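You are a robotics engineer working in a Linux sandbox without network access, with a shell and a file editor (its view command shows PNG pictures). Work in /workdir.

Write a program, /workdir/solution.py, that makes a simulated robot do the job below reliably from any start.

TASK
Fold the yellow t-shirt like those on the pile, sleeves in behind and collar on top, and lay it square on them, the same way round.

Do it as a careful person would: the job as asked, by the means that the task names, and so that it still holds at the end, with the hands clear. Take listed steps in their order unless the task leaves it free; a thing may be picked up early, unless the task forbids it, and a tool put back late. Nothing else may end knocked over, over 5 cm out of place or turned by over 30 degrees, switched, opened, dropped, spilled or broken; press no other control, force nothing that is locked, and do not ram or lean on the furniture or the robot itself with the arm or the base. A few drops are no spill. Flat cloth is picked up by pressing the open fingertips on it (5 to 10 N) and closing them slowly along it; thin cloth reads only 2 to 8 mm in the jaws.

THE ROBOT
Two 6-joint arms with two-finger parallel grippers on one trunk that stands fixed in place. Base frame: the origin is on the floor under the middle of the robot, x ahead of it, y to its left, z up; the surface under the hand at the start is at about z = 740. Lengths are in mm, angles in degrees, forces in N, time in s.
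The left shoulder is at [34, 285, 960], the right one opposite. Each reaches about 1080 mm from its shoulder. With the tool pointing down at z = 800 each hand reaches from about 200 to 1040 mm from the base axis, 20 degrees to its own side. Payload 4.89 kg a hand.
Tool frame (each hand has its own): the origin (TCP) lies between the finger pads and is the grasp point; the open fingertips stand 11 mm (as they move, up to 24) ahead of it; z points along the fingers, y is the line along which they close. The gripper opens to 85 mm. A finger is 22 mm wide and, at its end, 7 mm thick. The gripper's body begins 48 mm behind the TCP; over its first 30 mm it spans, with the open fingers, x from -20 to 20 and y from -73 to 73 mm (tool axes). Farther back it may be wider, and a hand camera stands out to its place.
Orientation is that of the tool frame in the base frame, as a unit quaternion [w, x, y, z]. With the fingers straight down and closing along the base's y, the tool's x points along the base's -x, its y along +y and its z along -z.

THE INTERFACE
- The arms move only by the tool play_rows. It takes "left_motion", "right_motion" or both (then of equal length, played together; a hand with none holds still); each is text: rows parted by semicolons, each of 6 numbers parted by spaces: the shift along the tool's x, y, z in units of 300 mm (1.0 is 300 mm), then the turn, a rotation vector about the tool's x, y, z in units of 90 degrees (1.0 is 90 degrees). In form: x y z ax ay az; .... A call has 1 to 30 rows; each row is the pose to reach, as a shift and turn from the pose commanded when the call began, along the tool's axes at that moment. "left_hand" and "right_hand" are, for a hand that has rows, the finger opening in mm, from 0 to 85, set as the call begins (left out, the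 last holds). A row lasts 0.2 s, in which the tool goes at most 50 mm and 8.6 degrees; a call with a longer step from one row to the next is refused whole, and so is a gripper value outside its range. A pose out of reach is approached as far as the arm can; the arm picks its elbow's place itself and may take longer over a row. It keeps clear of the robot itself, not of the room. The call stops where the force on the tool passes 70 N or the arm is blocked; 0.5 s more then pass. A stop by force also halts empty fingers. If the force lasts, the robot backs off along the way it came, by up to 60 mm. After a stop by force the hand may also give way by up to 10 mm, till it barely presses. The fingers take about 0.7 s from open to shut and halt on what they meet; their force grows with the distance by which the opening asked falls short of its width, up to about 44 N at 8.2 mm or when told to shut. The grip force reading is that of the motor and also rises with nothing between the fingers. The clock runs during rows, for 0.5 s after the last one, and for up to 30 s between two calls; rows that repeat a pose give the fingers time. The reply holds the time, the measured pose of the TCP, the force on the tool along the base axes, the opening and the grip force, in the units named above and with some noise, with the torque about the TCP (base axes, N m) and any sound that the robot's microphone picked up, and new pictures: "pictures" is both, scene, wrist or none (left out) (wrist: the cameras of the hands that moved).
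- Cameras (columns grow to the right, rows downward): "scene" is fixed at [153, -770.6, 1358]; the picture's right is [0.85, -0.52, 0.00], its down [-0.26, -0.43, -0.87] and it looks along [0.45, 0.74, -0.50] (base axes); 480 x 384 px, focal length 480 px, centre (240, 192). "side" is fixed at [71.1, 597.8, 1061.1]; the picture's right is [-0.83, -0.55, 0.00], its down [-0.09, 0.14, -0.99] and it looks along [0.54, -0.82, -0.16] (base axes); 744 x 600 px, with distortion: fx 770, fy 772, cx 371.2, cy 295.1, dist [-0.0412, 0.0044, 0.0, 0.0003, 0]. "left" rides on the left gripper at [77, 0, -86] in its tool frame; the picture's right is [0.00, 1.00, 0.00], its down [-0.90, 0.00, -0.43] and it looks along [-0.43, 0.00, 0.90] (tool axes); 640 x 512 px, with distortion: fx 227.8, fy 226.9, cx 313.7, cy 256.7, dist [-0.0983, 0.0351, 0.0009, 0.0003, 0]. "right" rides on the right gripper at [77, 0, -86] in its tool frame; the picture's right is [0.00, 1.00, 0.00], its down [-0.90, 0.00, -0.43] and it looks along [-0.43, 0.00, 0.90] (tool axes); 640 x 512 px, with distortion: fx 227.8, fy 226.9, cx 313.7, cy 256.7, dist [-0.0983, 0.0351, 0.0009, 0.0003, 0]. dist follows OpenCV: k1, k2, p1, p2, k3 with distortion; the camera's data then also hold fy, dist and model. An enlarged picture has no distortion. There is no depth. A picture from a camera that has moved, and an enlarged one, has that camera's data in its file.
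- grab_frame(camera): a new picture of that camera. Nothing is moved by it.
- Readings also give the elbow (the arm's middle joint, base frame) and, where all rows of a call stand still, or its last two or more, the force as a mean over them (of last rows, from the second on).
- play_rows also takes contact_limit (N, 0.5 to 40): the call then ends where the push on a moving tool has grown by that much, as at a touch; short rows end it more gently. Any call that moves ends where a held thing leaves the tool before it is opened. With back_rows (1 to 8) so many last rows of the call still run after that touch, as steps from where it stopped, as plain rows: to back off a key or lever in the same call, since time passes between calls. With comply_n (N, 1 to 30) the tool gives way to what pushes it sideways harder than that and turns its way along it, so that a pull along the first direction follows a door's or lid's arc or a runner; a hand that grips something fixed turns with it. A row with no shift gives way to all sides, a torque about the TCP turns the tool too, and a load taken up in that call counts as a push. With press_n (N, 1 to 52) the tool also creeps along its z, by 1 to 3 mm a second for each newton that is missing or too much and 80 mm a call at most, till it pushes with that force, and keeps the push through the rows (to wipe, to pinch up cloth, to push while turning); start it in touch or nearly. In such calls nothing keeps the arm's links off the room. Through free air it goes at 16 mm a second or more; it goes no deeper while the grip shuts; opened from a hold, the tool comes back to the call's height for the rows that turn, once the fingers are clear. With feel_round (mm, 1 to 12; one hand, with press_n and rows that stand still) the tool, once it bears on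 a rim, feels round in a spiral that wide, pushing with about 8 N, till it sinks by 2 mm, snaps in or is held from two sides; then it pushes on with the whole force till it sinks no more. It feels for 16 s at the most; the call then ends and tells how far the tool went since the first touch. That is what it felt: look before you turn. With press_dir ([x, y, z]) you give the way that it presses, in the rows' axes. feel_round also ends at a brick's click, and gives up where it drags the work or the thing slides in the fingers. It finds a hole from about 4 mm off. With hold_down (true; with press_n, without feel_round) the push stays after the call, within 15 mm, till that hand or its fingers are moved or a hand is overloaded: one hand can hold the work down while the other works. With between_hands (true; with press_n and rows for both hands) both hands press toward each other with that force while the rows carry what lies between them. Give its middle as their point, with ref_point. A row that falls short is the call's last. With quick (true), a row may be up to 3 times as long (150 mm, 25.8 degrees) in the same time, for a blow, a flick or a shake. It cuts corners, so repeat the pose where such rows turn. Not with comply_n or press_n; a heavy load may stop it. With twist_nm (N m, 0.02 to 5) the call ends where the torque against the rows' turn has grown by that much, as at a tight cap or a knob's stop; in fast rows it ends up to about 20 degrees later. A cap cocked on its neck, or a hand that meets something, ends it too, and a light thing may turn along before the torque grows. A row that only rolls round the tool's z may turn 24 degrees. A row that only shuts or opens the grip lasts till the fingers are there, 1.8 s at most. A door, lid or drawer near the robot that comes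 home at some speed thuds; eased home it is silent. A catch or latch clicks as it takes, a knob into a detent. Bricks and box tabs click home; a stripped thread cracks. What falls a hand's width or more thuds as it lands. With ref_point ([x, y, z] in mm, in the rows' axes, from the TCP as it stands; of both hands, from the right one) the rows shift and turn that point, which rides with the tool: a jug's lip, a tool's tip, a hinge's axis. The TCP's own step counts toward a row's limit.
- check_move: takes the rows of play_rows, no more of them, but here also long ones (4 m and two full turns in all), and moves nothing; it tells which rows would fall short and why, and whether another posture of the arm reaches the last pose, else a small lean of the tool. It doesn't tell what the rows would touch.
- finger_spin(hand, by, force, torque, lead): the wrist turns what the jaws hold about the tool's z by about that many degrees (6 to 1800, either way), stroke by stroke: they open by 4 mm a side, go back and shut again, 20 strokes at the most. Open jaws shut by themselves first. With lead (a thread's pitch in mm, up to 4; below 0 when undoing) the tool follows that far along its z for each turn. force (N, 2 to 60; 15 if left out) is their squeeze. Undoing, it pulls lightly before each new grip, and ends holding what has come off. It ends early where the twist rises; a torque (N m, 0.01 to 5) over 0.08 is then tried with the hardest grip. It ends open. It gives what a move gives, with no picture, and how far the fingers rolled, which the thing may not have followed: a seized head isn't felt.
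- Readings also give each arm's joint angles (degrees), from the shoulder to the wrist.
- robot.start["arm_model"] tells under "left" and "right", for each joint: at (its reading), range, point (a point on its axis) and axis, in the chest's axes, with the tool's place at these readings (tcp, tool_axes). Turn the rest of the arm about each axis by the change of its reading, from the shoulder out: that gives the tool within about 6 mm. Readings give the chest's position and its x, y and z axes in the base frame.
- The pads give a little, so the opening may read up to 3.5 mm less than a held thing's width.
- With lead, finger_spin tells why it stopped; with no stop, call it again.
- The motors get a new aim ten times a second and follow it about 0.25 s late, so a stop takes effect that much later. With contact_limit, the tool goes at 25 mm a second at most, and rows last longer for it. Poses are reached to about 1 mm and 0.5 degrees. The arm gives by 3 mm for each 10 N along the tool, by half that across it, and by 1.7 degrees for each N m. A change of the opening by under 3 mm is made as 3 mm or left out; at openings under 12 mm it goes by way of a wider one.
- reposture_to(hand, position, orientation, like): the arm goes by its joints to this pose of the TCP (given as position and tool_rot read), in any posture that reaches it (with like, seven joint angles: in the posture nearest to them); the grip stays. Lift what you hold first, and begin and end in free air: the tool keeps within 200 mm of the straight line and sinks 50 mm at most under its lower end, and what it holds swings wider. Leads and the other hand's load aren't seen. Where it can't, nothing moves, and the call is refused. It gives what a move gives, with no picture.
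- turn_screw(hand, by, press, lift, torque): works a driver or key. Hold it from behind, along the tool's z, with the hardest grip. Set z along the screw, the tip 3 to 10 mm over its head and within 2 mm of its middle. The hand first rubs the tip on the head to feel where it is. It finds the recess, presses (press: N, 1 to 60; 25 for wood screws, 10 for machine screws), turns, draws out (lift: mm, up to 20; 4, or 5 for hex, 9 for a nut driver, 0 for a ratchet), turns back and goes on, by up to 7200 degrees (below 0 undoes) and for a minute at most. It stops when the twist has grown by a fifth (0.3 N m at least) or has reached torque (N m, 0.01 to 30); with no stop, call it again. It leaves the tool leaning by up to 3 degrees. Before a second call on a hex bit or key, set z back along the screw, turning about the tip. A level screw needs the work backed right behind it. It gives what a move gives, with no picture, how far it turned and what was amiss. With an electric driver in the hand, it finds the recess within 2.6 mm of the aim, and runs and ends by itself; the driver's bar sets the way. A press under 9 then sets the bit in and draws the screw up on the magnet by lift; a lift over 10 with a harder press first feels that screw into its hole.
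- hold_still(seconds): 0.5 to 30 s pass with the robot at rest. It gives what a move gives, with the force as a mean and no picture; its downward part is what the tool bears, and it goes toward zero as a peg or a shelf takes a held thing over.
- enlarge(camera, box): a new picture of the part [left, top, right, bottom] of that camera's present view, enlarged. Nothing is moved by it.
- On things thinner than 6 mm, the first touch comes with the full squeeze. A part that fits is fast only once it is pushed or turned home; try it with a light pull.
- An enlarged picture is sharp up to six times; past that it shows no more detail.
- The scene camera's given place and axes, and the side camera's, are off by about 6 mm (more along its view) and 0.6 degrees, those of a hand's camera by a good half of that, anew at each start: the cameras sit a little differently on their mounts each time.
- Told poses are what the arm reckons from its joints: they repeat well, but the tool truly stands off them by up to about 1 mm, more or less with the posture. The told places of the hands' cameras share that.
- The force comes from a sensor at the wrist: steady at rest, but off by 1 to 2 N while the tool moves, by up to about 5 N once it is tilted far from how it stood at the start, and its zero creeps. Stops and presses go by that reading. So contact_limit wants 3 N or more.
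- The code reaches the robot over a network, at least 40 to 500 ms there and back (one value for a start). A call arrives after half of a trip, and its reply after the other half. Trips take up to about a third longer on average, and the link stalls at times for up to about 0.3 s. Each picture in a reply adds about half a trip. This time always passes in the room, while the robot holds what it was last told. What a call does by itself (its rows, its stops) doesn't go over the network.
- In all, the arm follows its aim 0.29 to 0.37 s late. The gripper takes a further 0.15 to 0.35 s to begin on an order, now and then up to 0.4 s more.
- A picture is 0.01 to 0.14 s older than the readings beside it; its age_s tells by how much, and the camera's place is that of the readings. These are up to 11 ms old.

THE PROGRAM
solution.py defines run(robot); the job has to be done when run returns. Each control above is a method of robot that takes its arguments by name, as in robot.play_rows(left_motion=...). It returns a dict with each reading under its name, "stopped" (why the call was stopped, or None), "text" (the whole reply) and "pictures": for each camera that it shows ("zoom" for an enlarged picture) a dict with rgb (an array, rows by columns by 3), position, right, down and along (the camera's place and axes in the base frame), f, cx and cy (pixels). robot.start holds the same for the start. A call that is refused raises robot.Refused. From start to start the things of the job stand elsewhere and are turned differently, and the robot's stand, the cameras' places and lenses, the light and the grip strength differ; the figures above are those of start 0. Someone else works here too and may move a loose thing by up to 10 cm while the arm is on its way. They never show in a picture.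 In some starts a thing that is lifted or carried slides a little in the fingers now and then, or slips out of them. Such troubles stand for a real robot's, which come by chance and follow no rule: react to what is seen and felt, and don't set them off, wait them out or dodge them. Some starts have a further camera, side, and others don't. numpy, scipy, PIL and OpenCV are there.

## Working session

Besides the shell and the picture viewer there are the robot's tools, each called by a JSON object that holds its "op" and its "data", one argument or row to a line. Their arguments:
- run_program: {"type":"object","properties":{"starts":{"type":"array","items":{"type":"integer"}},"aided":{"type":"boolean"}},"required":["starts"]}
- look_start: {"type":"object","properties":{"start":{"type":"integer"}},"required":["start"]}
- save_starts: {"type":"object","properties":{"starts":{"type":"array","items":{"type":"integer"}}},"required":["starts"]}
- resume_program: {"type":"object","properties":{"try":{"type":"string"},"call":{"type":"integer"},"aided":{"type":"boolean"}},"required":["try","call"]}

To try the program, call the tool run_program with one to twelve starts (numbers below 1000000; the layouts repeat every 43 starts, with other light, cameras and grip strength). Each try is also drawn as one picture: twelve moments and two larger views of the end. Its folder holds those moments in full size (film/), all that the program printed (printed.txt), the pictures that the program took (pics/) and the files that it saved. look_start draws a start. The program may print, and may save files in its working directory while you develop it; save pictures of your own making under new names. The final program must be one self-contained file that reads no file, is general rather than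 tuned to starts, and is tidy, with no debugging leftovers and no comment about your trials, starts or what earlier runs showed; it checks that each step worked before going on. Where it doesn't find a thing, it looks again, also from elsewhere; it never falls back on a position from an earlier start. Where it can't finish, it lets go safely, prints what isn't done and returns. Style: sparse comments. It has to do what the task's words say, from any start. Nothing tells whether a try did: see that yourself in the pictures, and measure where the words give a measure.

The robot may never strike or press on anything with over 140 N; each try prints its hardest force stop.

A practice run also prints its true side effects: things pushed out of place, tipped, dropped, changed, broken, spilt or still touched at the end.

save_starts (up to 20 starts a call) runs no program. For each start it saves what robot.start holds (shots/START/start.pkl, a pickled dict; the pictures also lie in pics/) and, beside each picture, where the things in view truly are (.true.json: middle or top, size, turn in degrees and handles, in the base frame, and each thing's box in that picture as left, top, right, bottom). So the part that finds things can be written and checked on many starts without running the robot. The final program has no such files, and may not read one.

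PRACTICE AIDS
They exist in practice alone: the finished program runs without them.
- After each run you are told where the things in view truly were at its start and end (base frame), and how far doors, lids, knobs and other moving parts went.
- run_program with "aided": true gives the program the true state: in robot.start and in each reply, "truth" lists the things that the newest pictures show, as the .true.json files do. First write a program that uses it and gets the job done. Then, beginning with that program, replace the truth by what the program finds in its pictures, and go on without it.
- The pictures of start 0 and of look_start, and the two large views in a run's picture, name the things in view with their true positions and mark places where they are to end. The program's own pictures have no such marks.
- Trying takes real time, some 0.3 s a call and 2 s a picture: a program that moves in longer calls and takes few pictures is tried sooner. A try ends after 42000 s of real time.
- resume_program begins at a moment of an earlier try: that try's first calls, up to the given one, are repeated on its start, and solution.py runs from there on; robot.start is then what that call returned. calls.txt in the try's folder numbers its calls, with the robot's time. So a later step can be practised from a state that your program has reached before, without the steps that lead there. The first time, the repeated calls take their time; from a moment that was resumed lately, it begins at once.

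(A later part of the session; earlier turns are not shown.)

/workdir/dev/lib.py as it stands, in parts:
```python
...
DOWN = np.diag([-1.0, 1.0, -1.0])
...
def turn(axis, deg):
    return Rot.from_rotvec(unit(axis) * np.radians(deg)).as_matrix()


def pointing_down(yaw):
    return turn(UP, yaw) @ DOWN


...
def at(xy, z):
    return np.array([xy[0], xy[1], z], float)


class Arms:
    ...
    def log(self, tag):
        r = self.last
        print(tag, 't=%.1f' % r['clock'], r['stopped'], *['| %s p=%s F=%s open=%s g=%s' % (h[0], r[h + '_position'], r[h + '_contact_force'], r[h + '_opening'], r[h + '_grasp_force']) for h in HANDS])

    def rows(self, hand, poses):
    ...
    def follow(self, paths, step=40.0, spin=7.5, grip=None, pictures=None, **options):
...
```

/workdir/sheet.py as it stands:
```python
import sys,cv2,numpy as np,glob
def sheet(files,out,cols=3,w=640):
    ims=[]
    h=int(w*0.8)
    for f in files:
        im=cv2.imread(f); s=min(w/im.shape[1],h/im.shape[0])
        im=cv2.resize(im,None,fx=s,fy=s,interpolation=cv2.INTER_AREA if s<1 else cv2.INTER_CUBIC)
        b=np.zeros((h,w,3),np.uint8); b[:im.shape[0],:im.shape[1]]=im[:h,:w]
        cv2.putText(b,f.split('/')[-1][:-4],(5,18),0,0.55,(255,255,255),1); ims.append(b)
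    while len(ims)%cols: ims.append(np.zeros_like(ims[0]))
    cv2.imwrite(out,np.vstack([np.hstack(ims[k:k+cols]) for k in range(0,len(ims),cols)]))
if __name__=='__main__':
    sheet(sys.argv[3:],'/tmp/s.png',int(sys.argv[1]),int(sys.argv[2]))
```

{"op": "run_program", "data": {
  "starts": [1,4,11,12],
  "aided": true
}}

```text
start 1: the program ran to its end; ended at 38 s after 20 calls; force stops 0; side effects: none; picture: runs/005_start1/film.png
truly, at the start (base frame, mm): yellow t-shirt middle [561.0, 61.0, 742.0], its own corners (two of the hem, then the upper outer ends) [[353.0, -134.0, 742.0], [309.0, 196.0, 742.0], [642.0, 326.0, 743.0], [707.0, -174.0, 743.0]], the middle of its top edge [762.0, 88.0, 742.0], 100% lying open; folded blue t-shirt middle [548.0, -412.0, 771.0], turned -105.0 degrees; folded grey t-shirt middle [557.0, -413.0, 750.0], turned -108.0 degrees
truly, at the end (base frame, mm): yellow t-shirt middle [560.0, 60.0, 747.0], its own corners (two of the hem, then the upper outer ends) [[339.0, 3.0, 758.0], [333.0, 58.0, 758.0], [677.0, 20.0, 758.0], [670.0, 125.0, 751.0]], the middle of its top edge [759.0, 87.0, 742.0], 53% lying open
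6.0], [0.0, -166.0], [346.0, -252.0], [346.0, 252.0]] top 748.0
above t=3.7 None | l p=[379.4, -123.8, 769.1] F=[0.1, -0.4, 0.3] open=36.0 g=0.1 | r p=[698.1, -169.4, 768.6] F=[0.4, -0.7, -0.1] open=36.5 g=0.0
press t=5.2 None | l p=[379.8, -124.2, 764.7] F=[-0.8, 0.6, 8.4] open=36.8 g=0.7 | r p=[697.9, -169.0, 765.1] F=[-0.3, -1.3, 9.0] open=36.8 g=1.6
shut t=7.1 None | l p=[380.0, -123.4, 766.2] F=[-0.3, 0.6, 7.4] open=3.5 g=31.8 | r p=[698.3, -168.9, 766.8] F=[1.0, 0.9, 6.0] open=1.9 g=31.4
half t=9.5 None | l p=[373.6, -77.1, 808.3] F=[0.0, -0.4, 0.2] open=3.5 g=31.6 | r p=[684.7, -36.7, 885.6] F=[0.7, -0.2, -0.8] open=1.9 g=32.0
laid t=12.0 None | l p=[367.2, -33.1, 774.5] F=[0.0, -0.2, 1.1] open=3.5 g=31.6 | r p=[667.4, 94.5, 774.8] F=[0.8, 0.0, 0.0] open=1.9 g=31.8
open t=13.6 None | l p=[368.2, -32.8, 774.6] F=[-0.2, -0.5, 0.2] open=23.7 g=0.0 | r p=[667.4, 94.3, 774.7] F=[0.8, 0.0, -0.5] open=24.0 g=0.1
up t=15.4 None | l p=[361.6, 16.6, 824.3] F=[-0.3, -0.1, -0.1] open=23.7 g=0.0 | r p=[661.2, 143.9, 825.7] F=[0.4, -0.1, -0.5] open=24.0 g=0.1
real 331.8826630115509
frame [332.  13.] 7.3 own [[6.0, -30.0], [1.0, 166.0], [346.0, 252.0], [349.0, 48.0]] [758.0, 742.0, 742.0, 752.0] corners [[1.0, 166.0], [2.0, -91.0], [426.0, -88.0], [346.0, 252.0]] top 764.0
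above t=22.8 None | l p=[635.3, 299.8, 767.7] F=[0.1, -0.1, 0.2] open=36.8 g=0.1 | r p=[336.4, 175.0, 770.1] F=[0.7, 0.1, -0.2] open=36.5 g=0.0
press t=24.3 None | l p=[635.5, 299.5, 764.6] F=[-1.8, -0.3, 8.4] open=37.1 g=1.3 | r p=[337.0, 175.2, 765.3] F=[-0.8, -0.8, 8.5] open=36.8 g=1.5
shut t=26.2 None | l p=[636.2, 299.3, 766.2] F=[-0.6, -1.3, 7.0] open=2.4 g=31.9 | r p=[337.4, 175.2, 766.7] F=[1.7, -1.2, 7.2] open=2.9 g=31.7
half t=28.9 None | l p=[655.6, 168.6, 886.7] F=[0.0, -0.3, -0.2] open=2.4 g=31.6 | r p=[345.0, 129.0, 807.9] F=[0.9, 0.3, -1.0] open=2.9 g=32.1
laid t=31.6 None | l p=[673.0, 38.3, 778.9] F=[0.0, -0.2, 0.6] open=2.4 g=31.7 | r p=[351.3, 84.7, 775.5] F=[0.9, 0.1, 0.5] open=2.9 g=31.4
open t=33.0 None | l p=[673.0, 38.5, 779.0] F=[0.0, 0.1, 0.7] open=24.3 g=0.0 | r p=[351.3, 84.8, 775.5] F=[1.0, 0.2, -0.3] open=23.7 g=0.1
up t=34.8 None | l p=[679.8, -11.1, 829.0] F=[0.1, -0.5, -0.3] open=24.3 g=0.0 | r p=[357.1, 34.3, 824.3] F=[0.1, 0.2, -0.4] open=23.7 g=0.1
real 513.9539587497711
frame [331.  30.] 7.6 own [[4.0, -28.0], [6.0, 28.0], [342.0, -56.0], [349.0, 49.0]] [758.0, 758.0, 758.0, 751.0] corners [[2.0, 91.0], [-1.0, -89.0], [424.0, -89.0], [431.0, 82.0]] top 761.0

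start 4: the program ran to its end; ended at 33 s after 20 calls; force stops 0; side effects: none; picture: runs/005_start4/film.png
truly, at the start (base frame, mm): yellow t-shirt middle [546.0, -40.0, 742.0], its own corners (two of the hem, then the upper outer ends) [[333.0, -230.0, 742.0], [298.0, 101.0, 742.0], [633.0, 223.0, 743.0], [687.0, -279.0, 743.0]], the middle of its top edge [747.0, -18.0, 742.0], 100% lying open; folded blue t-shirt middle [404.0, -566.0, 771.0], turned -97.0 degrees; folded grey t-shirt middle [414.0, -569.0, 750.0], turned -99.0 degrees
truly, at the end (base frame, mm): yellow t-shirt middle [543.0, -28.0, 744.0], its own corners (two of the hem, then the upper outer ends) [[324.0, -116.0, 758.0], [299.0, 81.0, 742.0], [632.0, 204.0, 742.0], [650.0, 3.0, 754.0]], the middle of its top edge [747.0, -37.0, 742.0], 80% lying open
 | l p=[360.0, -220.7, 766.4] F=[1.1, 0.5, 6.0] open=3.1 g=45.0 | r p=[678.4, -273.1, 766.5] F=[0.2, 1.2, 7.3] open=2.0 g=44.8
half t=9.8 None | l p=[354.6, -164.2, 810.1] F=[0.2, -0.5, -0.5] open=3.1 g=44.8 | r p=[665.0, -132.1, 888.2] F=[-0.6, -0.2, -0.7] open=2.0 g=44.7
laid t=12.7 None | l p=[348.7, -112.4, 776.3] F=[0.6, -0.1, -0.1] open=3.1 g=44.5 | r p=[651.6, 7.4, 775.8] F=[-1.3, -0.7, 0.6] open=2.0 g=44.9
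open t=14.6 None | l p=[348.7, -112.5, 776.4] F=[0.7, -0.1, 0.2] open=24.2 g=0.1 | r p=[651.6, 7.4, 775.6] F=[-1.2, -0.6, 0.3] open=24.2 g=0.0
up t=16.5 None | l p=[343.4, -62.2, 826.0] F=[0.4, -0.2, -1.2] open=24.2 g=0.1 | r p=[646.0, 57.0, 826.7] F=[-0.6, -0.2, -0.7] open=24.2 g=0.1
real 332.2074053287506
frame [316. -84.] 6.2 own [[5.0, -33.0], [1.0, 166.0], [345.0, 252.0], [342.0, 50.0]] [758.0, 742.0, 742.0, 754.0] corners [[1.0, 166.0], [1.0, -92.0], [426.0, -88.0], [345.0, 252.0]] top 760.0
above t=20.1 stopped in row 1 (left hand): the arm was blocked (arm near the other arm); the commanded pose is now the measured one | l p=[395.1, -56.6, 881.0] F=[-0.1, -0.1, -0.7] open=69.4 g=2.0 | r p=[632.0, -31.2, 842.2] F=[-1.2, -0.1, -0.8] open=65.1 g=2.5
press t=21.8 None | l p=[395.2, -61.7, 873.5] F=[0.0, 0.0, -0.1] open=35.9 g=0.1 | r p=[635.9, -36.3, 832.4] F=[-0.9, 0.1, 0.0] open=36.7 g=0.2
shut t=23.6 None | l p=[396.1, -64.7, 870.1] F=[0.0, 0.3, -0.4] open=0.0 g=36.0 | r p=[637.1, -39.0, 827.4] F=[-1.1, 0.1, -0.2] open=0.0 g=36.0
half t=24.7 stopped in row 1 (left hand): the arm was blocked (arm near the other arm); the commanded pose is now the measured one | l p=[396.2, -64.5, 869.9] F=[-0.1, 0.0, 0.0] open=0.0 g=35.9 | r p=[637.0, -39.0, 827.4] F=[-0.9, -0.1, 0.3] open=0.0 g=36.7
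laid t=25.9 stopped in row 1 (left hand): the arm was blocked (arm near the other arm); the commanded pose is now the measured one | l p=[396.2, -64.5, 869.9] F=[-0.1, 0.2, -0.1] open=0.0 g=35.8 | r p=[637.0, -39.1, 827.4] F=[-0.8, -0.1, -0.1] open=0.0 g=36.8
open t=27.8 None | l p=[396.1, -64.6, 869.8] F=[-0.1, 0.1, -0.5] open=24.2 g=0.0 | r p=[637.1, -39.0, 827.3] F=[-0.8, 0.0, -0.3] open=24.2 g=0.1
up t=28.9 None | l p=[397.4, -64.9, 869.9] F=[-0.3, -0.3, -0.3] open=24.2 g=0.0 | r p=[617.9, -41.3, 824.2] F=[-0.8, 0.2, 0.2] open=24.2 g=0.0
real 345.9642450809479
frame [311. -17.] -2.6 own [[17.0, -98.0], [-16.0, 98.0], [311.0, 236.0], [338.0, 36.0]] [758.0, 742.0, 742.0, 754.0] corners [[-16.0, 98.0], [23.0, -157.0], [442.0, -89.0], [311.0, 236.0]] top 760.0

start 11: the program ran to its end; ended at 43 s after 20 calls; force stops 0; side effects: none; picture: runs/005_start11/film.png
truly, at the start (base frame, mm): yellow t-shirt middle [522.0, -49.0, 742.0], its own corners (two of the hem, then the upper outer ends) [[261.0, -165.0, 742.0], [328.0, 161.0, 742.0], [685.0, 175.0, 743.0], [580.0, -318.0, 741.0]], the middle of its top edge [720.0, -90.0, 742.0], 100% lying open; folded blue t-shirt middle [524.0, -505.0, 771.0], turned -108.0 degrees; folded grey t-shirt middle [534.0, -505.0, 750.0], turned -110.0 degrees
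truly, at the end (base frame, mm): yellow t-shirt middle [520.0, -50.0, 748.0], its own corners (two of the hem, then the upper outer ends) [[301.0, -16.0, 757.0], [302.0, -3.0, 754.0], [609.0, -128.0, 759.0], [630.0, -6.0, 757.0]], the middle of its top edge [713.0, -81.0, 742.0], 46% lying open
[346.0, 252.0], [-0.0, 166.0]] top 749.0
above t=3.2 None | l p=[288.9, -163.6, 769.1] F=[-0.2, -0.4, 0.1] open=36.4 g=0.0 | r p=[586.1, -302.2, 769.3] F=[0.5, 0.0, 0.4] open=35.6 g=0.1
press t=4.9 None | l p=[288.8, -163.8, 764.8] F=[-1.1, 0.5, 8.5] open=36.7 g=1.1 | r p=[586.1, -302.4, 764.6] F=[0.3, 0.4, 8.1] open=36.1 g=1.3
shut t=7.2 None | l p=[289.5, -164.1, 766.2] F=[0.0, 0.0, 8.1] open=3.1 g=42.7 | r p=[585.9, -301.6, 766.2] F=[-1.8, 1.5, 7.8] open=2.8 g=43.0
half t=9.9 None | l p=[298.2, -117.1, 807.6] F=[-0.2, -1.0, -0.5] open=3.1 g=42.7 | r p=[613.1, -183.6, 880.4] F=[-0.7, -0.2, -0.1] open=2.5 g=42.7
laid t=12.8 None | l p=[308.4, -73.6, 775.1] F=[-0.5, -0.7, 0.4] open=3.1 g=42.4 | r p=[640.3, -60.4, 775.4] F=[-1.1, -0.1, 2.2] open=2.5 g=42.6
open t=14.7 None | l p=[308.3, -73.6, 775.1] F=[-1.3, -0.6, -0.1] open=24.4 g=0.1 | r p=[640.1, -60.5, 774.3] F=[0.0, 0.1, 0.6] open=23.5 g=0.2
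up t=16.6 None | l p=[318.3, -24.4, 824.7] F=[-1.0, -0.3, -0.8] open=24.4 g=0.0 | r p=[650.7, -11.7, 825.1] F=[0.3, -0.1, -0.1] open=23.5 g=0.1
real 354.66241669654846
frame [288. -25.] -10.5 own [[11.0, -14.0], [1.0, 164.0], [348.0, 254.0], [339.0, 63.0]] [758.0, 742.0, 742.0, 758.0] corners [[10.0, -85.0], [426.0, -81.0], [348.0, 254.0], [1.0, 164.0]] top 775.0
above t=25.3 None | l p=[671.9, 142.8, 768.9] F=[0.1, -0.2, -0.2] open=36.4 g=0.1 | r p=[343.2, 126.9, 768.8] F=[-0.1, 0.4, 0.5] open=35.6 g=0.1
press t=26.9 None | l p=[672.0, 143.4, 764.7] F=[-0.7, -1.7, 8.2] open=36.7 g=1.4 | r p=[344.0, 126.8, 764.7] F=[-0.9, -1.0, 7.8] open=36.1 g=0.8
shut t=29.0 None | l p=[671.5, 143.1, 766.1] F=[-2.6, -0.6, 6.8] open=2.5 g=43.3 | r p=[344.5, 127.1, 765.9] F=[-0.8, -1.1, 8.2] open=2.0 g=42.7
half t=31.9 None | l p=[652.5, 21.2, 881.4] F=[-1.8, 0.3, -0.4] open=2.5 g=43.1 | r p=[335.7, 80.3, 808.0] F=[0.9, 0.7, 0.5] open=2.0 g=43.0
laid t=34.8 None | l p=[631.1, -100.3, 779.8] F=[-1.4, 0.6, 1.4] open=2.5 g=42.8 | r p=[328.4, 36.4, 775.8] F=[1.0, -0.4, 1.2] open=2.0 g=42.8
open t=36.5 None | l p=[630.9, -100.6, 778.8] F=[-0.9, -0.3, -0.1] open=23.5 g=0.0 | r p=[328.4, 36.4, 775.7] F=[-0.1, 0.0, 0.7] open=24.1 g=0.1
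up t=38.3 None | l p=[621.4, -150.9, 829.3] F=[-0.8, -0.2, -0.3] open=23.5 g=0.1 | r p=[318.8, -12.4, 824.3] F=[-0.3, -0.2, -0.3] open=24.1 g=0.1
real 550.614709854126
frame [292.  -8.] -9.9 own [[10.0, -6.0], [9.0, 6.0], [333.0, -64.0], [333.0, 60.0]] [757.0, 754.0, 759.0, 757.0] corners [[4.0, -78.0], [422.0, -82.0], [430.0, 72.0], [6.0, 80.0]] top 772.0

start 12: the program ran to its end; ended at 33 s after 20 calls; force stops 0; side effects: none; picture: runs/005_start12/film.png
truly, at the start (base frame, mm): yellow t-shirt middle [549.0, 24.0, 742.0], its own corners (two of the hem, then the upper outer ends) [[329.0, -158.0, 742.0], [306.0, 174.0, 742.0], [646.0, 284.0, 743.0], [681.0, -219.0, 743.0]], the middle of its top edge [751.0, 39.0, 742.0], 100% lying open; folded blue t-shirt middle [436.0, -453.0, 771.0], turned -110.0 degrees; folded grey t-shirt middle [445.0, -449.0, 750.0], turned -113.0 degrees
truly, at the end (base frame, mm): yellow t-shirt middle [544.0, 41.0, 745.0], its own corners (two of the hem, then the upper outer ends) [[328.0, -42.0, 750.0], [302.0, 146.0, 742.0], [633.0, 268.0, 742.0], [651.0, 65.0, 762.0]], the middle of its top edge [746.0, 27.0, 742.0], 77% lying open
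ess t=4.7 None | l p=[357.4, -149.7, 765.3] F=[-0.6, 0.3, 8.6] open=36.4 g=0.9 | r p=[680.5, -202.3, 764.4] F=[-1.4, -0.8, 8.7] open=36.7 g=0.5
shut t=6.7 None | l p=[357.6, -149.5, 766.8] F=[0.0, 0.9, 7.0] open=2.4 g=24.2 | r p=[680.6, -201.5, 766.2] F=[-0.5, 1.0, 7.0] open=3.2 g=23.8
half t=9.4 None | l p=[352.4, -93.3, 811.4] F=[1.6, 1.3, -0.8] open=2.4 g=23.7 | r p=[674.3, -71.3, 882.2] F=[-1.8, 0.6, 0.6] open=3.2 g=23.9
laid t=12.3 None | l p=[349.8, -40.2, 775.9] F=[3.1, 1.9, -0.4] open=2.4 g=23.8 | r p=[664.1, 62.7, 777.3] F=[-2.7, 1.2, 1.7] open=3.2 g=23.9
open t=14.1 None | l p=[350.0, -40.2, 775.7] F=[2.9, 1.3, -0.4] open=24.5 g=0.2 | r p=[664.3, 62.5, 777.2] F=[-2.0, 1.5, 1.7] open=24.0 g=0.1
up t=15.7 None | l p=[345.8, 5.5, 809.1] F=[2.9, 2.6, -1.5] open=24.5 g=0.1 | r p=[661.7, 104.5, 799.7] F=[-2.4, 1.7, 1.7] open=24.0 g=0.0
real 256.9872531890869
frame [316. -19.] 6.0 own [[9.0, -24.0], [3.0, 166.0], [345.0, 252.0], [342.0, 48.0]] [750.0, 742.0, 742.0, 762.0] corners [[3.0, 166.0], [7.0, -89.0], [429.0, -79.0], [345.0, 252.0]] top 773.0
above t=19.9 stopped in row 1 (left hand): the arm was blocked (arm near the other arm); the commanded pose is now the measured one | l p=[397.7, 10.0, 867.9] F=[2.3, 2.1, -0.8] open=67.2 g=3.2 | r p=[642.4, 14.7, 821.7] F=[-0.4, 1.2, 1.0] open=54.1 g=2.0
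press t=21.5 None | l p=[398.0, 5.0, 861.0] F=[1.8, 1.5, -0.9] open=36.0 g=0.0 | r p=[644.3, 12.4, 817.6] F=[-0.5, 1.2, 1.2] open=36.4 g=0.1
shut t=23.5 None | l p=[398.1, 1.8, 856.8] F=[1.6, 2.1, -0.4] open=0.0 g=19.3 | r p=[644.9, 10.7, 815.7] F=[-1.1, 1.1, 1.6] open=0.0 g=17.5
half t=24.6 stopped in row 2 (left hand): the arm was blocked (arm near the other arm); the commanded pose is now the measured one | l p=[397.9, 1.9, 856.8] F=[1.8, 1.8, -0.7] open=0.0 g=18.4 | r p=[644.9, 10.4, 814.7] F=[-0.7, 1.1, 0.8] open=0.0 g=16.8
laid t=25.9 None | l p=[398.1, 1.8, 856.8] F=[1.5, 1.0, -0.8] open=0.0 g=19.5 | r p=[621.5, 14.7, 814.8] F=[0.0, 0.5, 0.9] open=0.0 g=17.3
open t=28.6 None | l p=[398.0, 1.9, 856.8] F=[1.5, 1.6, -0.9] open=24.0 g=0.1 | r p=[621.0, 14.3, 815.1] F=[0.2, 0.6, 0.5] open=24.0 g=0.1
up t=29.6 None | l p=[400.2, 1.2, 855.7] F=[1.4, 1.7, -0.8] open=24.0 g=0.1 | r p=[601.5, 13.1, 812.5] F=[-0.2, 0.2, 0.5] open=24.0 g=0.0
real 271.77128410339355
frame [312.  52.] -3.3 own [[21.0, -93.0], [-16.0, 93.0], [308.0, 234.0], [337.0, 32.0]] [750.0, 742.0, 742.0, 762.0] corners [[-16.0, 93.0], [30.0, -158.0], [444.0, -80.0], [308.0, 234.0]] top 773.0
```

```bash
cd /workdir; ls runs; ls runs/*5_start1
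```

```text
003_start1
004_start1
004_start11
004_start4
005_start1
005_start11
005_start12
005_start4
calls.txt
d01_shut.jpg
d02_half.jpg
d03_laid.jpg
d04_one.jpg
d05_one_obl.jpg
d06_shut.jpg
d07_half.jpg
d08_laid.jpg
d09_two.jpg
d10_two_obl.jpg
film
film.png
pics
printed.txt
solution.py
```

```bash
cd /workdir/runs; python3 ../sheet.py 5 400 005_start1/d*.jpg 005_start11/d*.jpg
```

```text
(no output)
```

View /tmp/s.png

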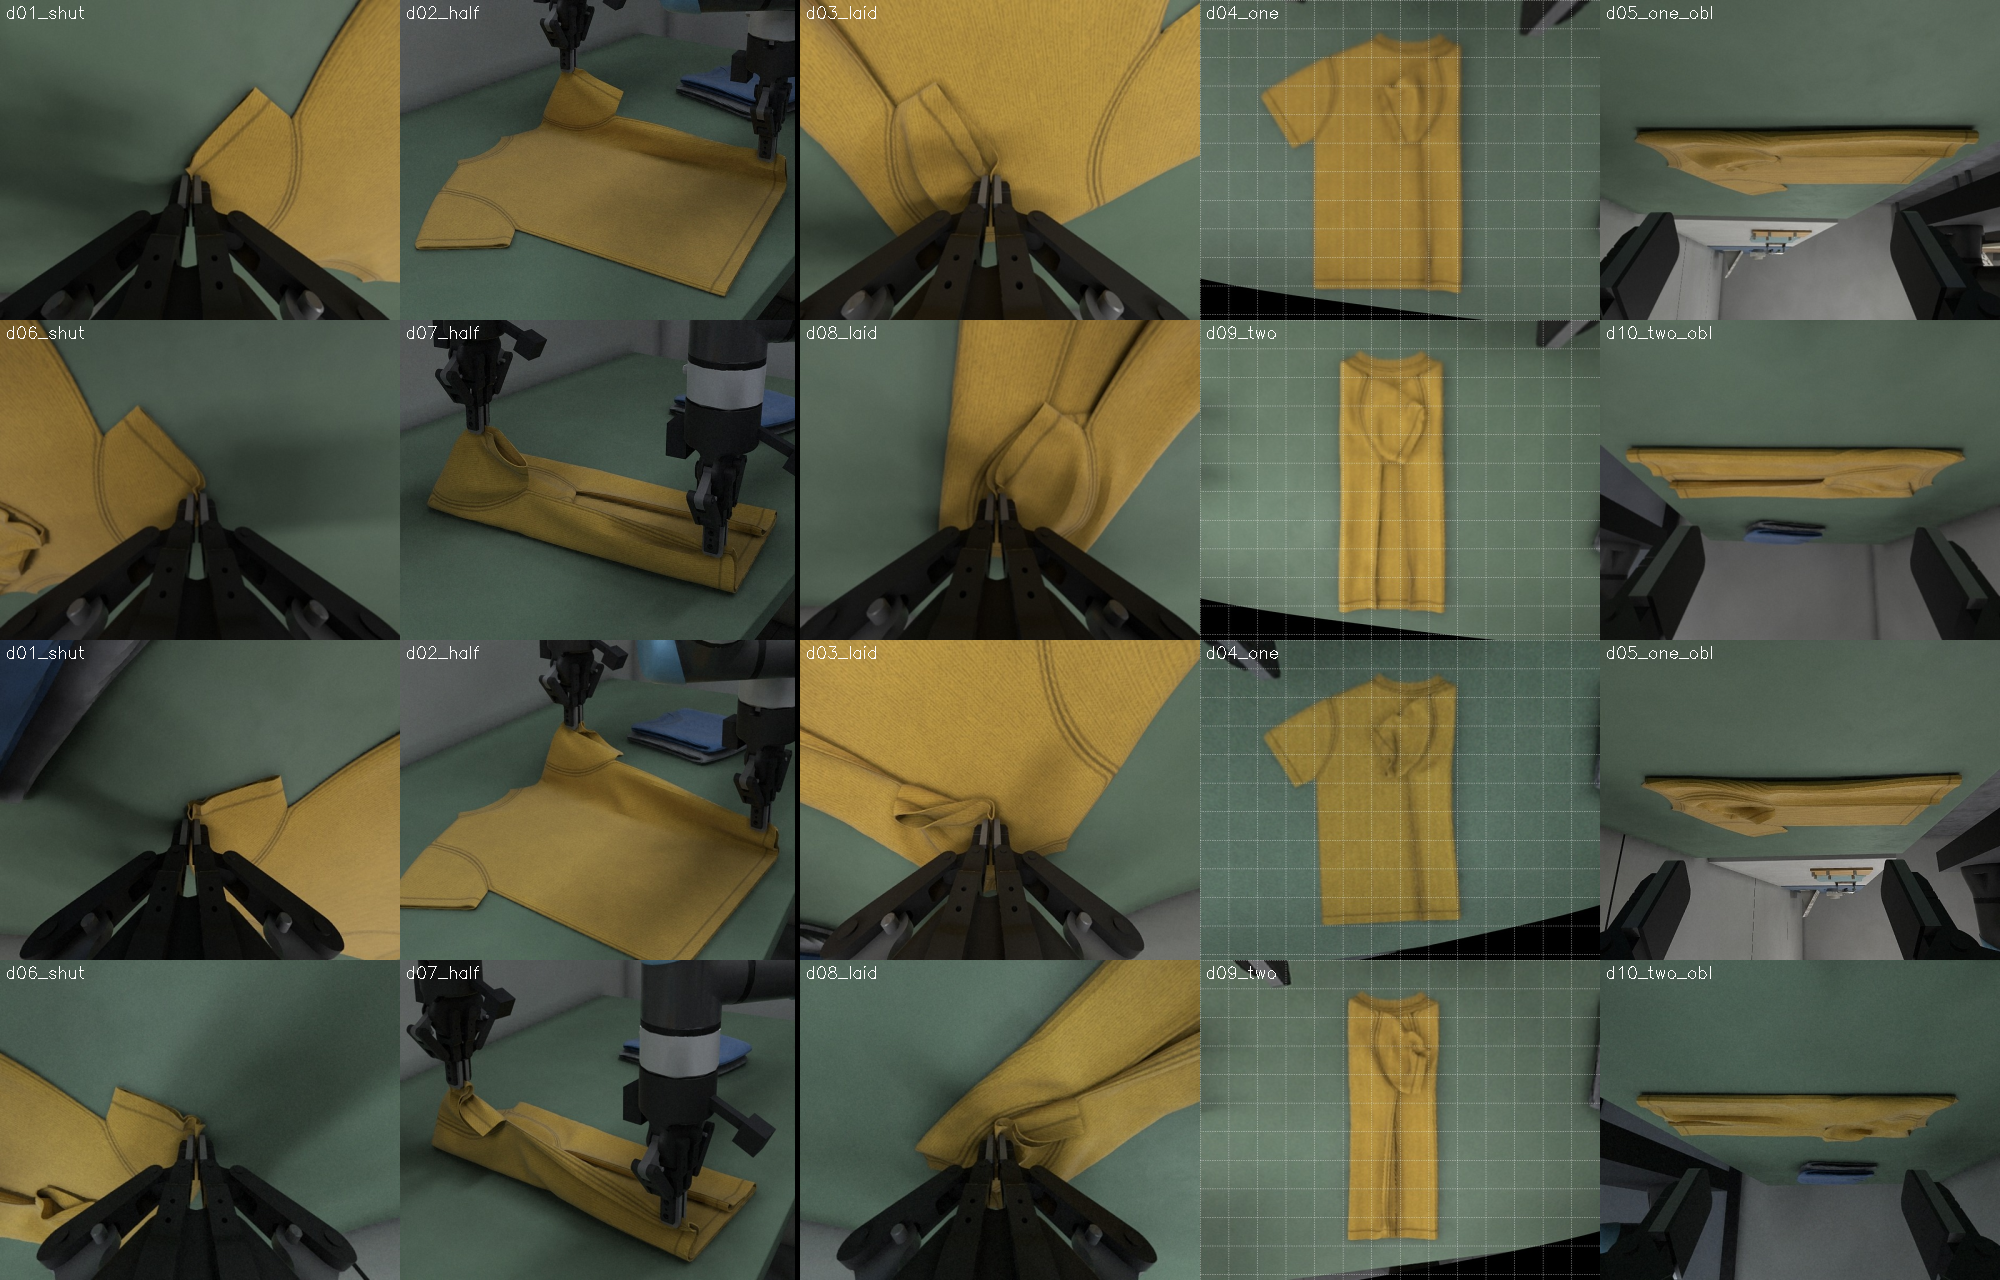

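```bash
cd /workdir/runs; python3 ../sheet.py 3 660 005_start1/d09*.jpg 005_start11/d09*.jpg 005_start4/d04*.jpg $(ls 005_start1/pics/*_right.png | sed -n '6p') $(ls 005_start11/pics/*_right.png | sed -n '6p') $(ls 005_start11/pics/*_left.png | sed -n '3p')
```

```text
(no output)
```

View /tmp/s.png

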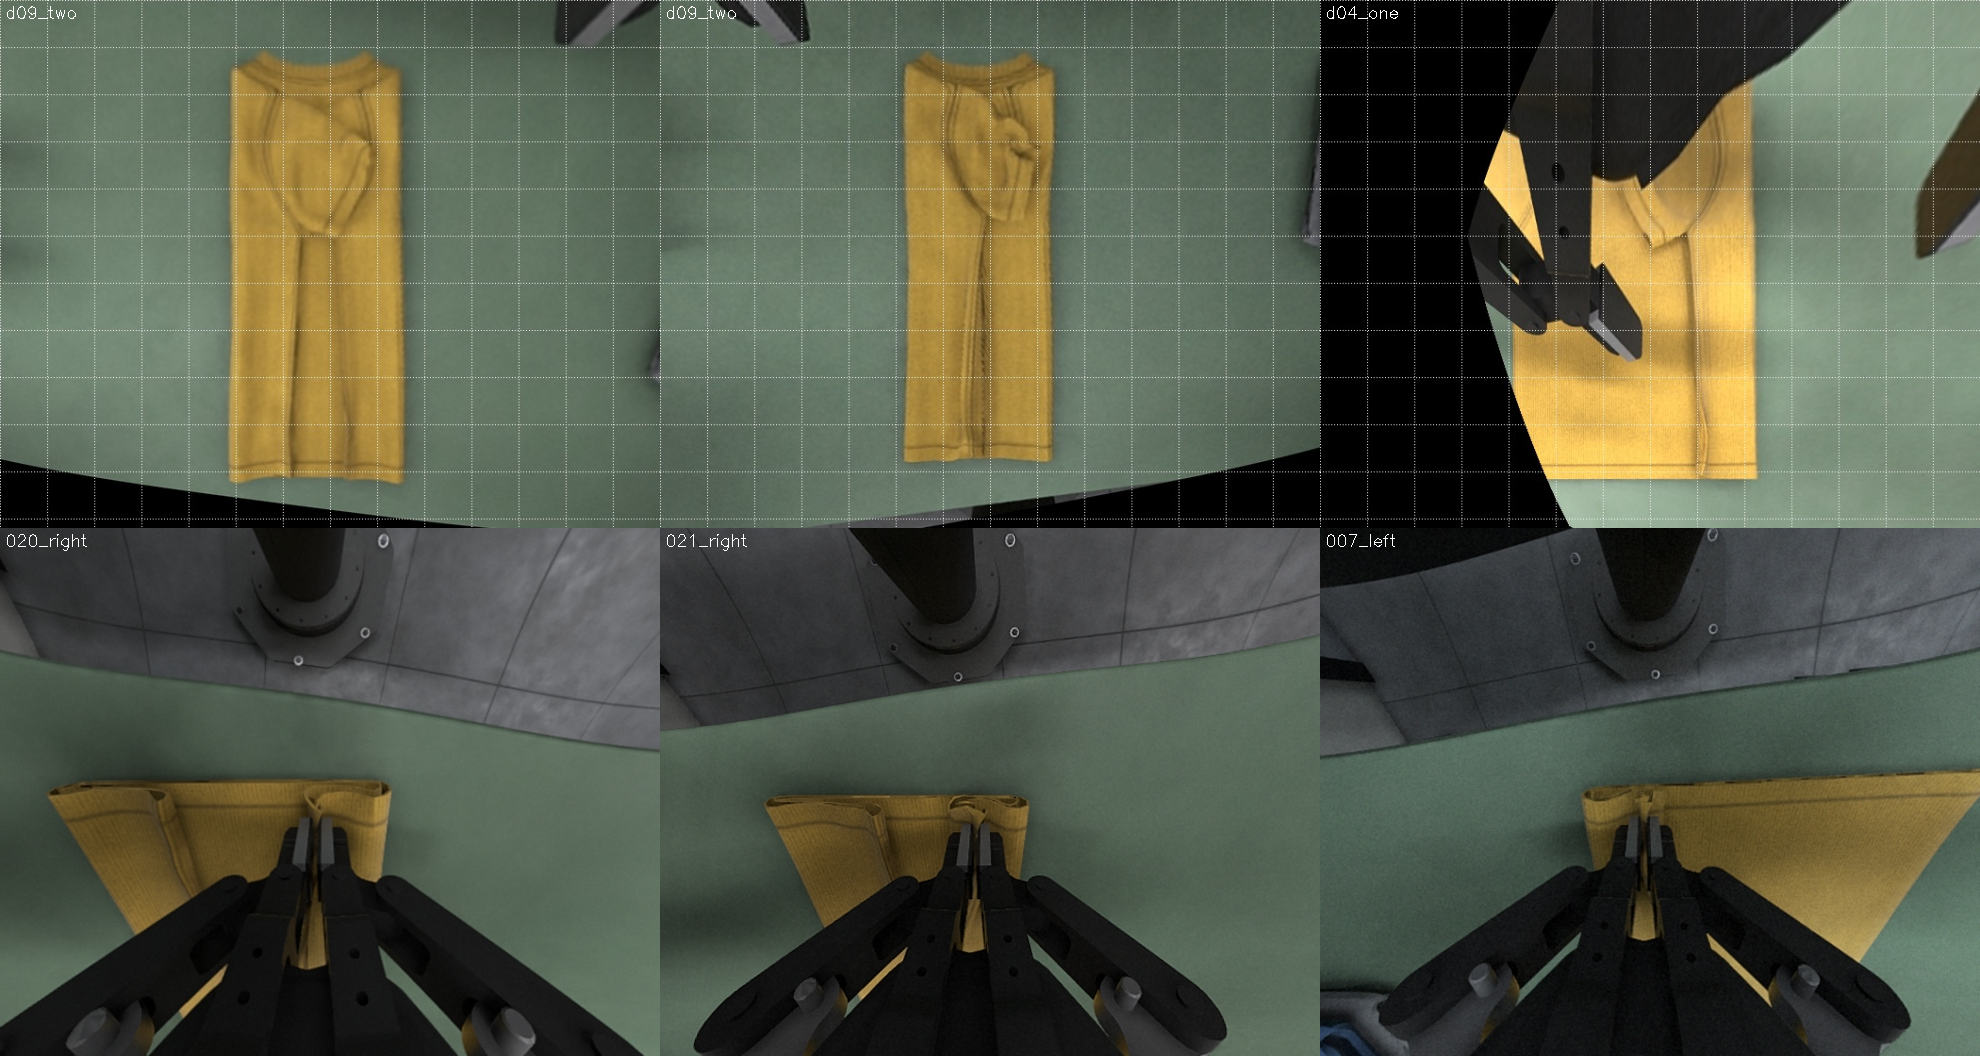

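```bash
cd /workdir/dev && cat > e4.py <<'E'
def chk(A, tag, tracks):
    args = {h + '_motion': A.rows(h, poses) for h, poses in tracks.items()}
    try:
        r = A.robot.check_move(**args)
        print(tag, '->', r['text'][:400].replace('\n', ' | '))
        return r
    except A.robot.Refused as e:
        print(tag, 'refused', e)
def run(robot):
    A = Arms(robot)
    r = chk(A, 'x', {'right': [(at((500, -400), 830), DOWN)]}); print({k: v for k, v in r.items()})
    r = chk(A, 'x', {'right': [(at((1200, -400), 830), DOWN)]}); print({k: v for k, v in r.items()})
    for x in (300, 500, 800):
        for lean in (0, 8, 15, 25):
            T = {}
            for h, s in (('left', 1), ('right', -1)):
                R = turn([1, 0, 0], -s * lean) @ pointing_down(-s * 90)
                T[h] = [(at((x, s * w), 850), R) for w in (200, 120, 100, 90, 80, 70, 60, 50, 40, 30)]
            chk(A, 'pair x%d lean%d' % (x, lean), T)
    for yaw in (90, -90):
        for lean in (-30, -15, 0, 20, 45):
            for y in (-340, -430, -550):
                R = turn([0, 1, 0], -lean) @ pointing_down(yaw)
                chk(A, 'near yaw%d lean%d y%d' % (yaw, lean, y), {'right': [(at((x, y), 825), R) for x in range(600, 199, -20)]})
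    for x in (300, 700):
        for lean in (0, 12):
            T = {}
            for h, s in (('left', 1), ('right', -1)):
                R = turn([1, 0, 0], -s * lean) @ pointing_down(-s * 90)
                T[h] = [(at((x, s * 200), 900), R)]
            A.follow(T); A.log('wide')
            A.follow({h: [(at((x, np.sign(t[0][0][1]) * 45), 900), t[0][1])] for h, t in T.items()}, step=8); A.log('narrow x%d lean%d' % (x, lean))
            A.follow(T)
E
cat lib.py common.py e4.py > ../solution.py
```

```text
(no output)
```

{"op": "run_program", "data": {
  "starts": [1],
  "aided": true
}}

```text
start 1: the program ran to its end; ended at 36 s after 56 calls; force stops 0; side effects: none; picture: runs/006_start1/film.png
truly, at the start (base frame, mm): yellow t-shirt middle [561.0, 61.0, 742.0], its own corners (two of the hem, then the upper outer ends) [[353.0, -134.0, 742.0], [309.0, 196.0, 742.0], [642.0, 326.0, 743.0], [707.0, -174.0, 743.0]], the middle of its top edge [762.0, 88.0, 742.0], 100% lying open; folded blue t-shirt middle [548.0, -412.0, 771.0], turned -105.0 degrees; folded grey t-shirt middle [557.0, -413.0, 750.0], turned -108.0 degrees
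truly, at the end (base frame, mm): yellow t-shirt middle [561.0, 61.0, 742.0], its own corners (two of the hem, then the upper outer ends) [[353.0, -134.0, 742.0], [309.0, 196.0, 742.0], [642.0, 326.0, 743.0], [707.0, -174.0, 743.0]], the middle of its top edge [762.0, 88.0, 742.0], 100% lying open; folded blue t-shirt middle [548.0, -412.0, 771.0], turned -105.0 degrees; folded grey t-shirt middle [557.0, -413.0, 750.0], turned -108.0 degrees
et the robot's body; short by 19.0 mm and 0.0 degrees; no clear posture reaches the last pose from here)
near yaw-90 lean20 y-430 -> right hand would fall short: row 11, 12, 13, 14, 15, 16, 17, 18, 19, 20, 21 (row 11: the arm would meet the robot's body; short by 9.0 mm and 0.0 degrees; no clear posture reaches the last pose from here)
near yaw-90 lean20 y-550 -> right hand would fall short: row 13, 14, 15, 16, 17, 18, 19, 20, 21 (row 13: the arm would meet the robot's body; short by 13.0 mm and 0.0 degrees; no clear posture reaches the last pose from here)
near yaw-90 lean45 y-340 -> right hand would fall short: row 8, 9, 10, 11, 12, 13, 14, 15, 16, 17, 18, 19, 20, 21 (row 8: the arm would meet the robot's body; short by 13.0 mm and 0.0 degrees; no clear posture reaches the last pose from here)
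near yaw-90 lean45 y-430 -> right hand would fall short: row 7, 8, 9, 10, 11, 12, 13, 14, 15, 16, 17, 18, 19, 20, 21 (row 7: the arm would meet the robot's body; short by 10.0 mm and 0.0 degrees; no clear posture reaches the last pose from here)
near yaw-90 lean45 y-550 -> right hand would fall short: row 8, 9, 10, 11, 12, 13, 14, 15, 16, 17, 18, 19, 20, 21 (row 8: the arm would meet the robot's body; short by 11.0 mm and 0.0 degrees; no clear posture reaches the last pose from here)
wide t=5.8 None | l p=[299.6, 200.6, 900.2] F=[0.0, -0.2, 0.2] open=85.1 g=0.1 | r p=[300.5, -200.1, 900.5] F=[0.9, 0.1, 0.0] open=85.1 g=0.0
narrow x300 lean0 t=10.5 None | l p=[300.4, 48.8, 899.7] F=[0.1, 22.2, 1.1] open=85.1 g=0.0 | r p=[299.6, -49.1, 898.6] F=[0.3, -22.6, -0.9] open=85.1 g=0.1
wide t=13.1 None | l p=[300.5, 200.1, 899.4] F=[0.1, -0.2, 0.0] open=85.1 g=0.0 | r p=[299.9, -200.3, 899.9] F=[1.2, -0.1, 0.4] open=85.1 g=0.0
narrow x300 lean12 t=17.9 None | l p=[299.3, 44.8, 899.7] F=[0.6, -0.2, 0.0] open=85.1 g=0.0 | r p=[301.1, -45.0, 899.8] F=[0.7, -0.4, -0.1] open=85.1 g=0.1
wide t=22.3 None | l p=[700.3, 200.0, 898.9] F=[0.1, -0.2, 0.6] open=85.1 g=0.1 | r p=[700.5, -199.5, 897.6] F=[0.8, -0.4, -0.5] open=85.1 g=0.2
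narrow x700 lean0 t=27.0 None | l p=[701.2, 49.7, 900.8] F=[1.0, 15.7, 0.2] open=85.1 g=0.1 | r p=[700.6, -49.9, 899.8] F=[-0.6, -16.6, -0.1] open=85.1 g=0.0
wide t=29.7 None | l p=[700.3, 200.0, 899.7] F=[0.4, -0.3, 0.5] open=85.1 g=0.1 | r p=[700.8, -199.1, 900.3] F=[0.6, 0.0, -0.1] open=85.1 g=0.1
narrow x700 lean12 t=34.4 None | l p=[699.4, 44.5, 899.9] F=[0.4, -0.4, -0.1] open=85.1 g=0.0 | r p=[699.0, -45.3, 900.8] F=[1.3, -0.6, 0.5] open=85.1 g=0.1
```

```bash
cd /workdir; cut -c1-330 runs/006_start1/printed.txt
```

```text
x -> every row is in reach
{'stopped': None, 'text': 'every row is in reach', 'every row is in reach': '', 'truth': [{'name': 'yellow t-shirt', 'centre': [561.0, 61.0, 742.0], 'corners': [[309.0, 196.0, 742.0], [353.0, -134.0, 742.0], [707.0, -174.0, 743.0], [642.0, 326.0, 743.0]], 'top_z': 748.0, 'own_corners': [[353.0, -134.0, 742.0], [309.0, 196.0, 742
x -> right hand would fall short: row 1 (row 1: joint 3 at its end (1 is at the shoulder); short by 280.0 mm and 0.0 degrees; no clear posture reaches the last pose from here)
{'stopped': None, 'text': 'right hand would fall short: row 1 (row 1: joint 3 at its end (1 is at the shoulder); short by 280.0 mm and 0.0 degrees; no clear posture reaches the last pose from here)', 'right hand would fall short': 'row 1 (row 1: joint 3 at its end (1 is at the shoulder); short by 280.0 mm and 0.0 degrees; no cle
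pair x300 lean0 -> every row is in reach
pair x300 lean8 -> every row is in reach
pair x300 lean15 -> every row is in reach
pair x300 lean25 -> every row is in reach
pair x500 lean0 -> every row is in reach
pair x500 lean8 -> every row is in reach
pair x500 lean15 -> every row is in reach
pair x500 lean25 -> every row is in reach
pair x800 lean0 -> every row is in reach
pair x800 lean8 -> every row is in reach
pair x800 lean15 -> every row is in reach
pair x800 lean25 -> every row is in reach
near yaw90 lean-30 y-340 -> every row is in reach
near yaw90 lean-30 y-430 -> right hand would fall short: row 21 (row 21: the arm would meet the robot's body; short by 11.0 mm and 0.0 degrees; no clear posture reaches the last pose from here; it does with the tool turned by [-18.0, 21.0, 11.0] degrees about the base axes)
near yaw90 lean-30 y-550 -> every row is in reach
near yaw90 lean-15 y-340 -> right hand would fall short: row 21 (row 21: the arm would meet the robot's body; short by 14.0 mm and 0.0 degrees; no clear posture reaches the last pose from here; it does with the tool turned by [-14.0, 0.0, 4.0] degrees about the base axes)
near yaw90 lean-15 y-430 -> right hand would fall short: row 20, 21 (row 20: the arm would meet the robot's body; short by 13.0 mm and 0.0 degrees; no clear posture reaches the last pose from here)
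near yaw90 lean-15 y-550 -> right hand would fall short: row 21 (row 21: the arm would meet the robot's body; short by 5.0 mm and 0.0 degrees; no clear posture reaches the last pose from here; it does with the tool turned by [-10.0, -11.0, 3.0] degrees about the base axes)
near yaw90 lean0 y-340 -> right hand would fall short: row 17, 18, 19, 20, 21 (row 17: the arm would meet the robot's body; short by 15.0 mm and 0.0 degrees; no clear posture reaches the last pose from here; it does with the tool turned by [-15.0, 0.0, 0.0] degrees about the base axes)
near yaw90 lean0 y-430 -> right hand would fall short: row 16, 17, 18, 19, 20, 21 (row 16: the arm would meet the robot's body; short by 9.0 mm and 0.0 degrees; no clear posture reaches the last pose from here)
near yaw90 lean0 y-550 -> right hand would fall short: row 18, 19, 20, 21 (row 18: the arm would meet the robot's body; short by 13.0 mm and 0.0 degrees; no clear posture reaches the last pose from here; it does with the tool turned by [-11.0, 11.0, 0.0] degrees about the base axes)
near yaw90 lean20 y-340 -> right hand would fall short: row 12, 13, 14, 15, 16, 17, 18, 19, 20, 21 (row 12: the arm would meet the robot's body; short by 19.0 mm and 0.0 degrees; no clear posture reaches the last pose from here)
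near yaw90 lean20 y-430 -> right hand would fall short: row 11, 12, 13, 14, 15, 16, 17, 18, 19, 20, 21 (row 11: the arm would meet the robot's body; short by 9.0 mm and 0.0 degrees; no clear posture reaches the last pose from here)
near yaw90 lean20 y-550 -> right hand would fall short: row 13, 14, 15, 16, 17, 18, 19, 20, 21 (row 13: the arm would meet the robot's body; short by 13.0 mm and 0.0 degrees; no clear posture reaches the last pose from here; it does with the tool turned by [20.0, 21.0, 7.0] degrees about the base axes)
near yaw90 lean45 y-340 -> right hand would fall short: row 8, 9, 10, 11, 12, 13, 14, 15, 16, 17, 18, 19, 20, 21 (row 8: the arm would meet the robot's body; short by 13.0 mm and 0.0 degrees; no clear posture reaches the last pose from here)
near yaw90 lean45 y-430 -> right hand would fall short: row 7, 8, 9, 10, 11, 12, 13, 14, 15, 16, 17, 18, 19, 20, 21 (row 7: the arm would meet the robot's body; short by 10.0 mm and 0.0 degrees; no clear posture reaches the last pose from here)
near yaw90 lean45 y-550 -> right hand would fall short: row 8, 9, 10, 11, 12, 13, 14, 15, 16, 17, 18, 19, 20, 21 (row 8: the arm would meet the robot's body; short by 11.0 mm and 0.0 degrees; no clear posture reaches the last pose from here)
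near yaw-90 lean-30 y-340 -> every row is in reach
near yaw-90 lean-30 y-430 -> right hand would fall short: row 21 (row 21: the arm would meet the robot's body; short by 11.0 mm and 0.0 degrees; no clear posture reaches the last pose from here; it does with the tool turned by [0.0, 30.0, 0.0] degrees about the base axes)
near yaw-90 lean-30 y-550 -> every row is in reach
near yaw-90 lean-15 y-340 -> right hand would fall short: row 21 (row 21: the arm would meet the robot's body; short by 14.0 mm and 0.0 degrees; no clear posture reaches the last pose from here; it does with the tool turned by [0.0, 15.0, 0.0] degrees about the base axes)
near yaw-90 lean-15 y-430 -> right hand would fall short: row 20, 21 (row 20: the arm would meet the robot's body; short by 13.0 mm and 0.0 degrees; no clear posture reaches the last pose from here)
near yaw-90 lean-15 y-550 -> right hand would fall short: row 21 (row 21: the arm would meet the robot's body; short by 5.0 mm and 0.0 degrees; no clear posture reaches the last pose from here; it does with the tool turned by [0.0, 15.0, 0.0] degrees about the base axes)
near yaw-90 lean0 y-340 -> right hand would fall short: row 17, 18, 19, 20, 21 (row 17: the arm would meet the robot's body; short by 15.0 mm and 0.0 degrees; no clear posture reaches the last pose from here; it does with the tool turned by [-15.0, 0.0, 0.0] degrees about the base axes)
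near yaw-90 lean0 y-430 -> right hand would fall short: row 16, 17, 18, 19, 20, 21 (row 16: the arm would meet the robot's body; short by 9.0 mm and 0.0 degrees; no clear posture reaches the last pose from here)
near yaw-90 lean0 y-550 -> right hand would fall short: row 18, 19, 20, 21 (row 18: the arm would meet the robot's body; short by 13.0 mm and 0.0 degrees; no clear posture reaches the last pose from here; it does with the tool turned by [11.0, 11.0, 0.0] degrees about the base axes)
near yaw-90 lean20 y-340 -> right hand would fall short: row 12, 13, 14, 15, 16, 17, 18, 19, 20, 21 (row 12: the arm would meet the robot's body; short by 19.0 mm and 0.0 degrees; no clear posture reaches the last pose from here)
near yaw-90 lean20 y-430 -> right hand would fall short: row 11, 12, 13, 14, 15, 16, 17, 18, 19, 20, 21 (row 11: the arm would meet the robot's body; short by 9.0 mm and 0.0 degrees; no clear posture reaches the last pose from here)
near yaw-90 lean20 y-550 -> right hand would fall short: row 13, 14, 15, 16, 17, 18, 19, 20, 21 (row 13: the arm would meet the robot's body; short by 13.0 mm and 0.0 degrees; no clear posture reaches the last pose from here)
near yaw-90 lean45 y-340 -> right hand would fall short: row 8, 9, 10, 11, 12, 13, 14, 15, 16, 17, 18, 19, 20, 21 (row 8: the arm would meet the robot's body; short by 13.0 mm and 0.0 degrees; no clear posture reaches the last pose from here)
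near yaw-90 lean45 y-430 -> right hand would fall short: row 7, 8, 9, 10, 11, 12, 13, 14, 15, 16, 17, 18, 19, 20, 21 (row 7: the arm would meet the robot's body; short by 10.0 mm and 0.0 degrees; no clear posture reaches the last pose from here)
near yaw-90 lean45 y-550 -> right hand would fall short: row 8, 9, 10, 11, 12, 13, 14, 15, 16, 17, 18, 19, 20, 21 (row 8: the arm would meet the robot's body; short by 11.0 mm and 0.0 degrees; no clear posture reaches the last pose from here)
wide t=5.8 None | l p=[299.6, 200.6, 900.2] F=[0.0, -0.2, 0.2] open=85.1 g=0.1 | r p=[300.5, -200.1, 900.5] F=[0.9, 0.1, 0.0] open=85.1 g=0.0
narrow x300 lean0 t=10.5 None | l p=[300.4, 48.8, 899.7] F=[0.1, 22.2, 1.1] open=85.1 g=0.0 | r p=[299.6, -49.1, 898.6] F=[0.3, -22.6, -0.9] open=85.1 g=0.1
wide t=13.1 None | l p=[300.5, 200.1, 899.4] F=[0.1, -0.2, 0.0] open=85.1 g=0.0 | r p=[299.9, -200.3, 899.9] F=[1.2, -0.1, 0.4] open=85.1 g=0.0
narrow x300 lean12 t=17.9 None | l p=[299.3, 44.8, 899.7] F=[0.6, -0.2, 0.0] open=85.1 g=0.0 | r p=[301.1, -45.0, 899.8] F=[0.7, -0.4, -0.1] open=85.1 g=0.1
wide t=22.3 None | l p=[700.3, 200.0, 898.9] F=[0.1, -0.2, 0.6] open=85.1 g=0.1 | r p=[700.5, -199.5, 897.6] F=[0.8, -0.4, -0.5] open=85.1 g=0.2
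narrow x700 lean0 t=27.0 None | l p=[701.2, 49.7, 900.8] F=[1.0, 15.7, 0.2] open=85.1 g=0.1 | r p=[700.6, -49.9, 899.8] F=[-0.6, -16.6, -0.1] open=85.1 g=0.0
wide t=29.7 None | l p=[700.3, 200.0, 899.7] F=[0.4, -0.3, 0.5] open=85.1 g=0.1 | r p=[700.8, -199.1, 900.3] F=[0.6, 0.0, -0.1] open=85.1 g=0.1
narrow x700 lean12 t=34.4 None | l p=[699.4, 44.5, 899.9] F=[0.4, -0.4, -0.1] open=85.1 g=0.0 | r p=[699.0, -45.3, 900.8] F=[1.3, -0.6, 0.5] open=85.1 g=0.1
```

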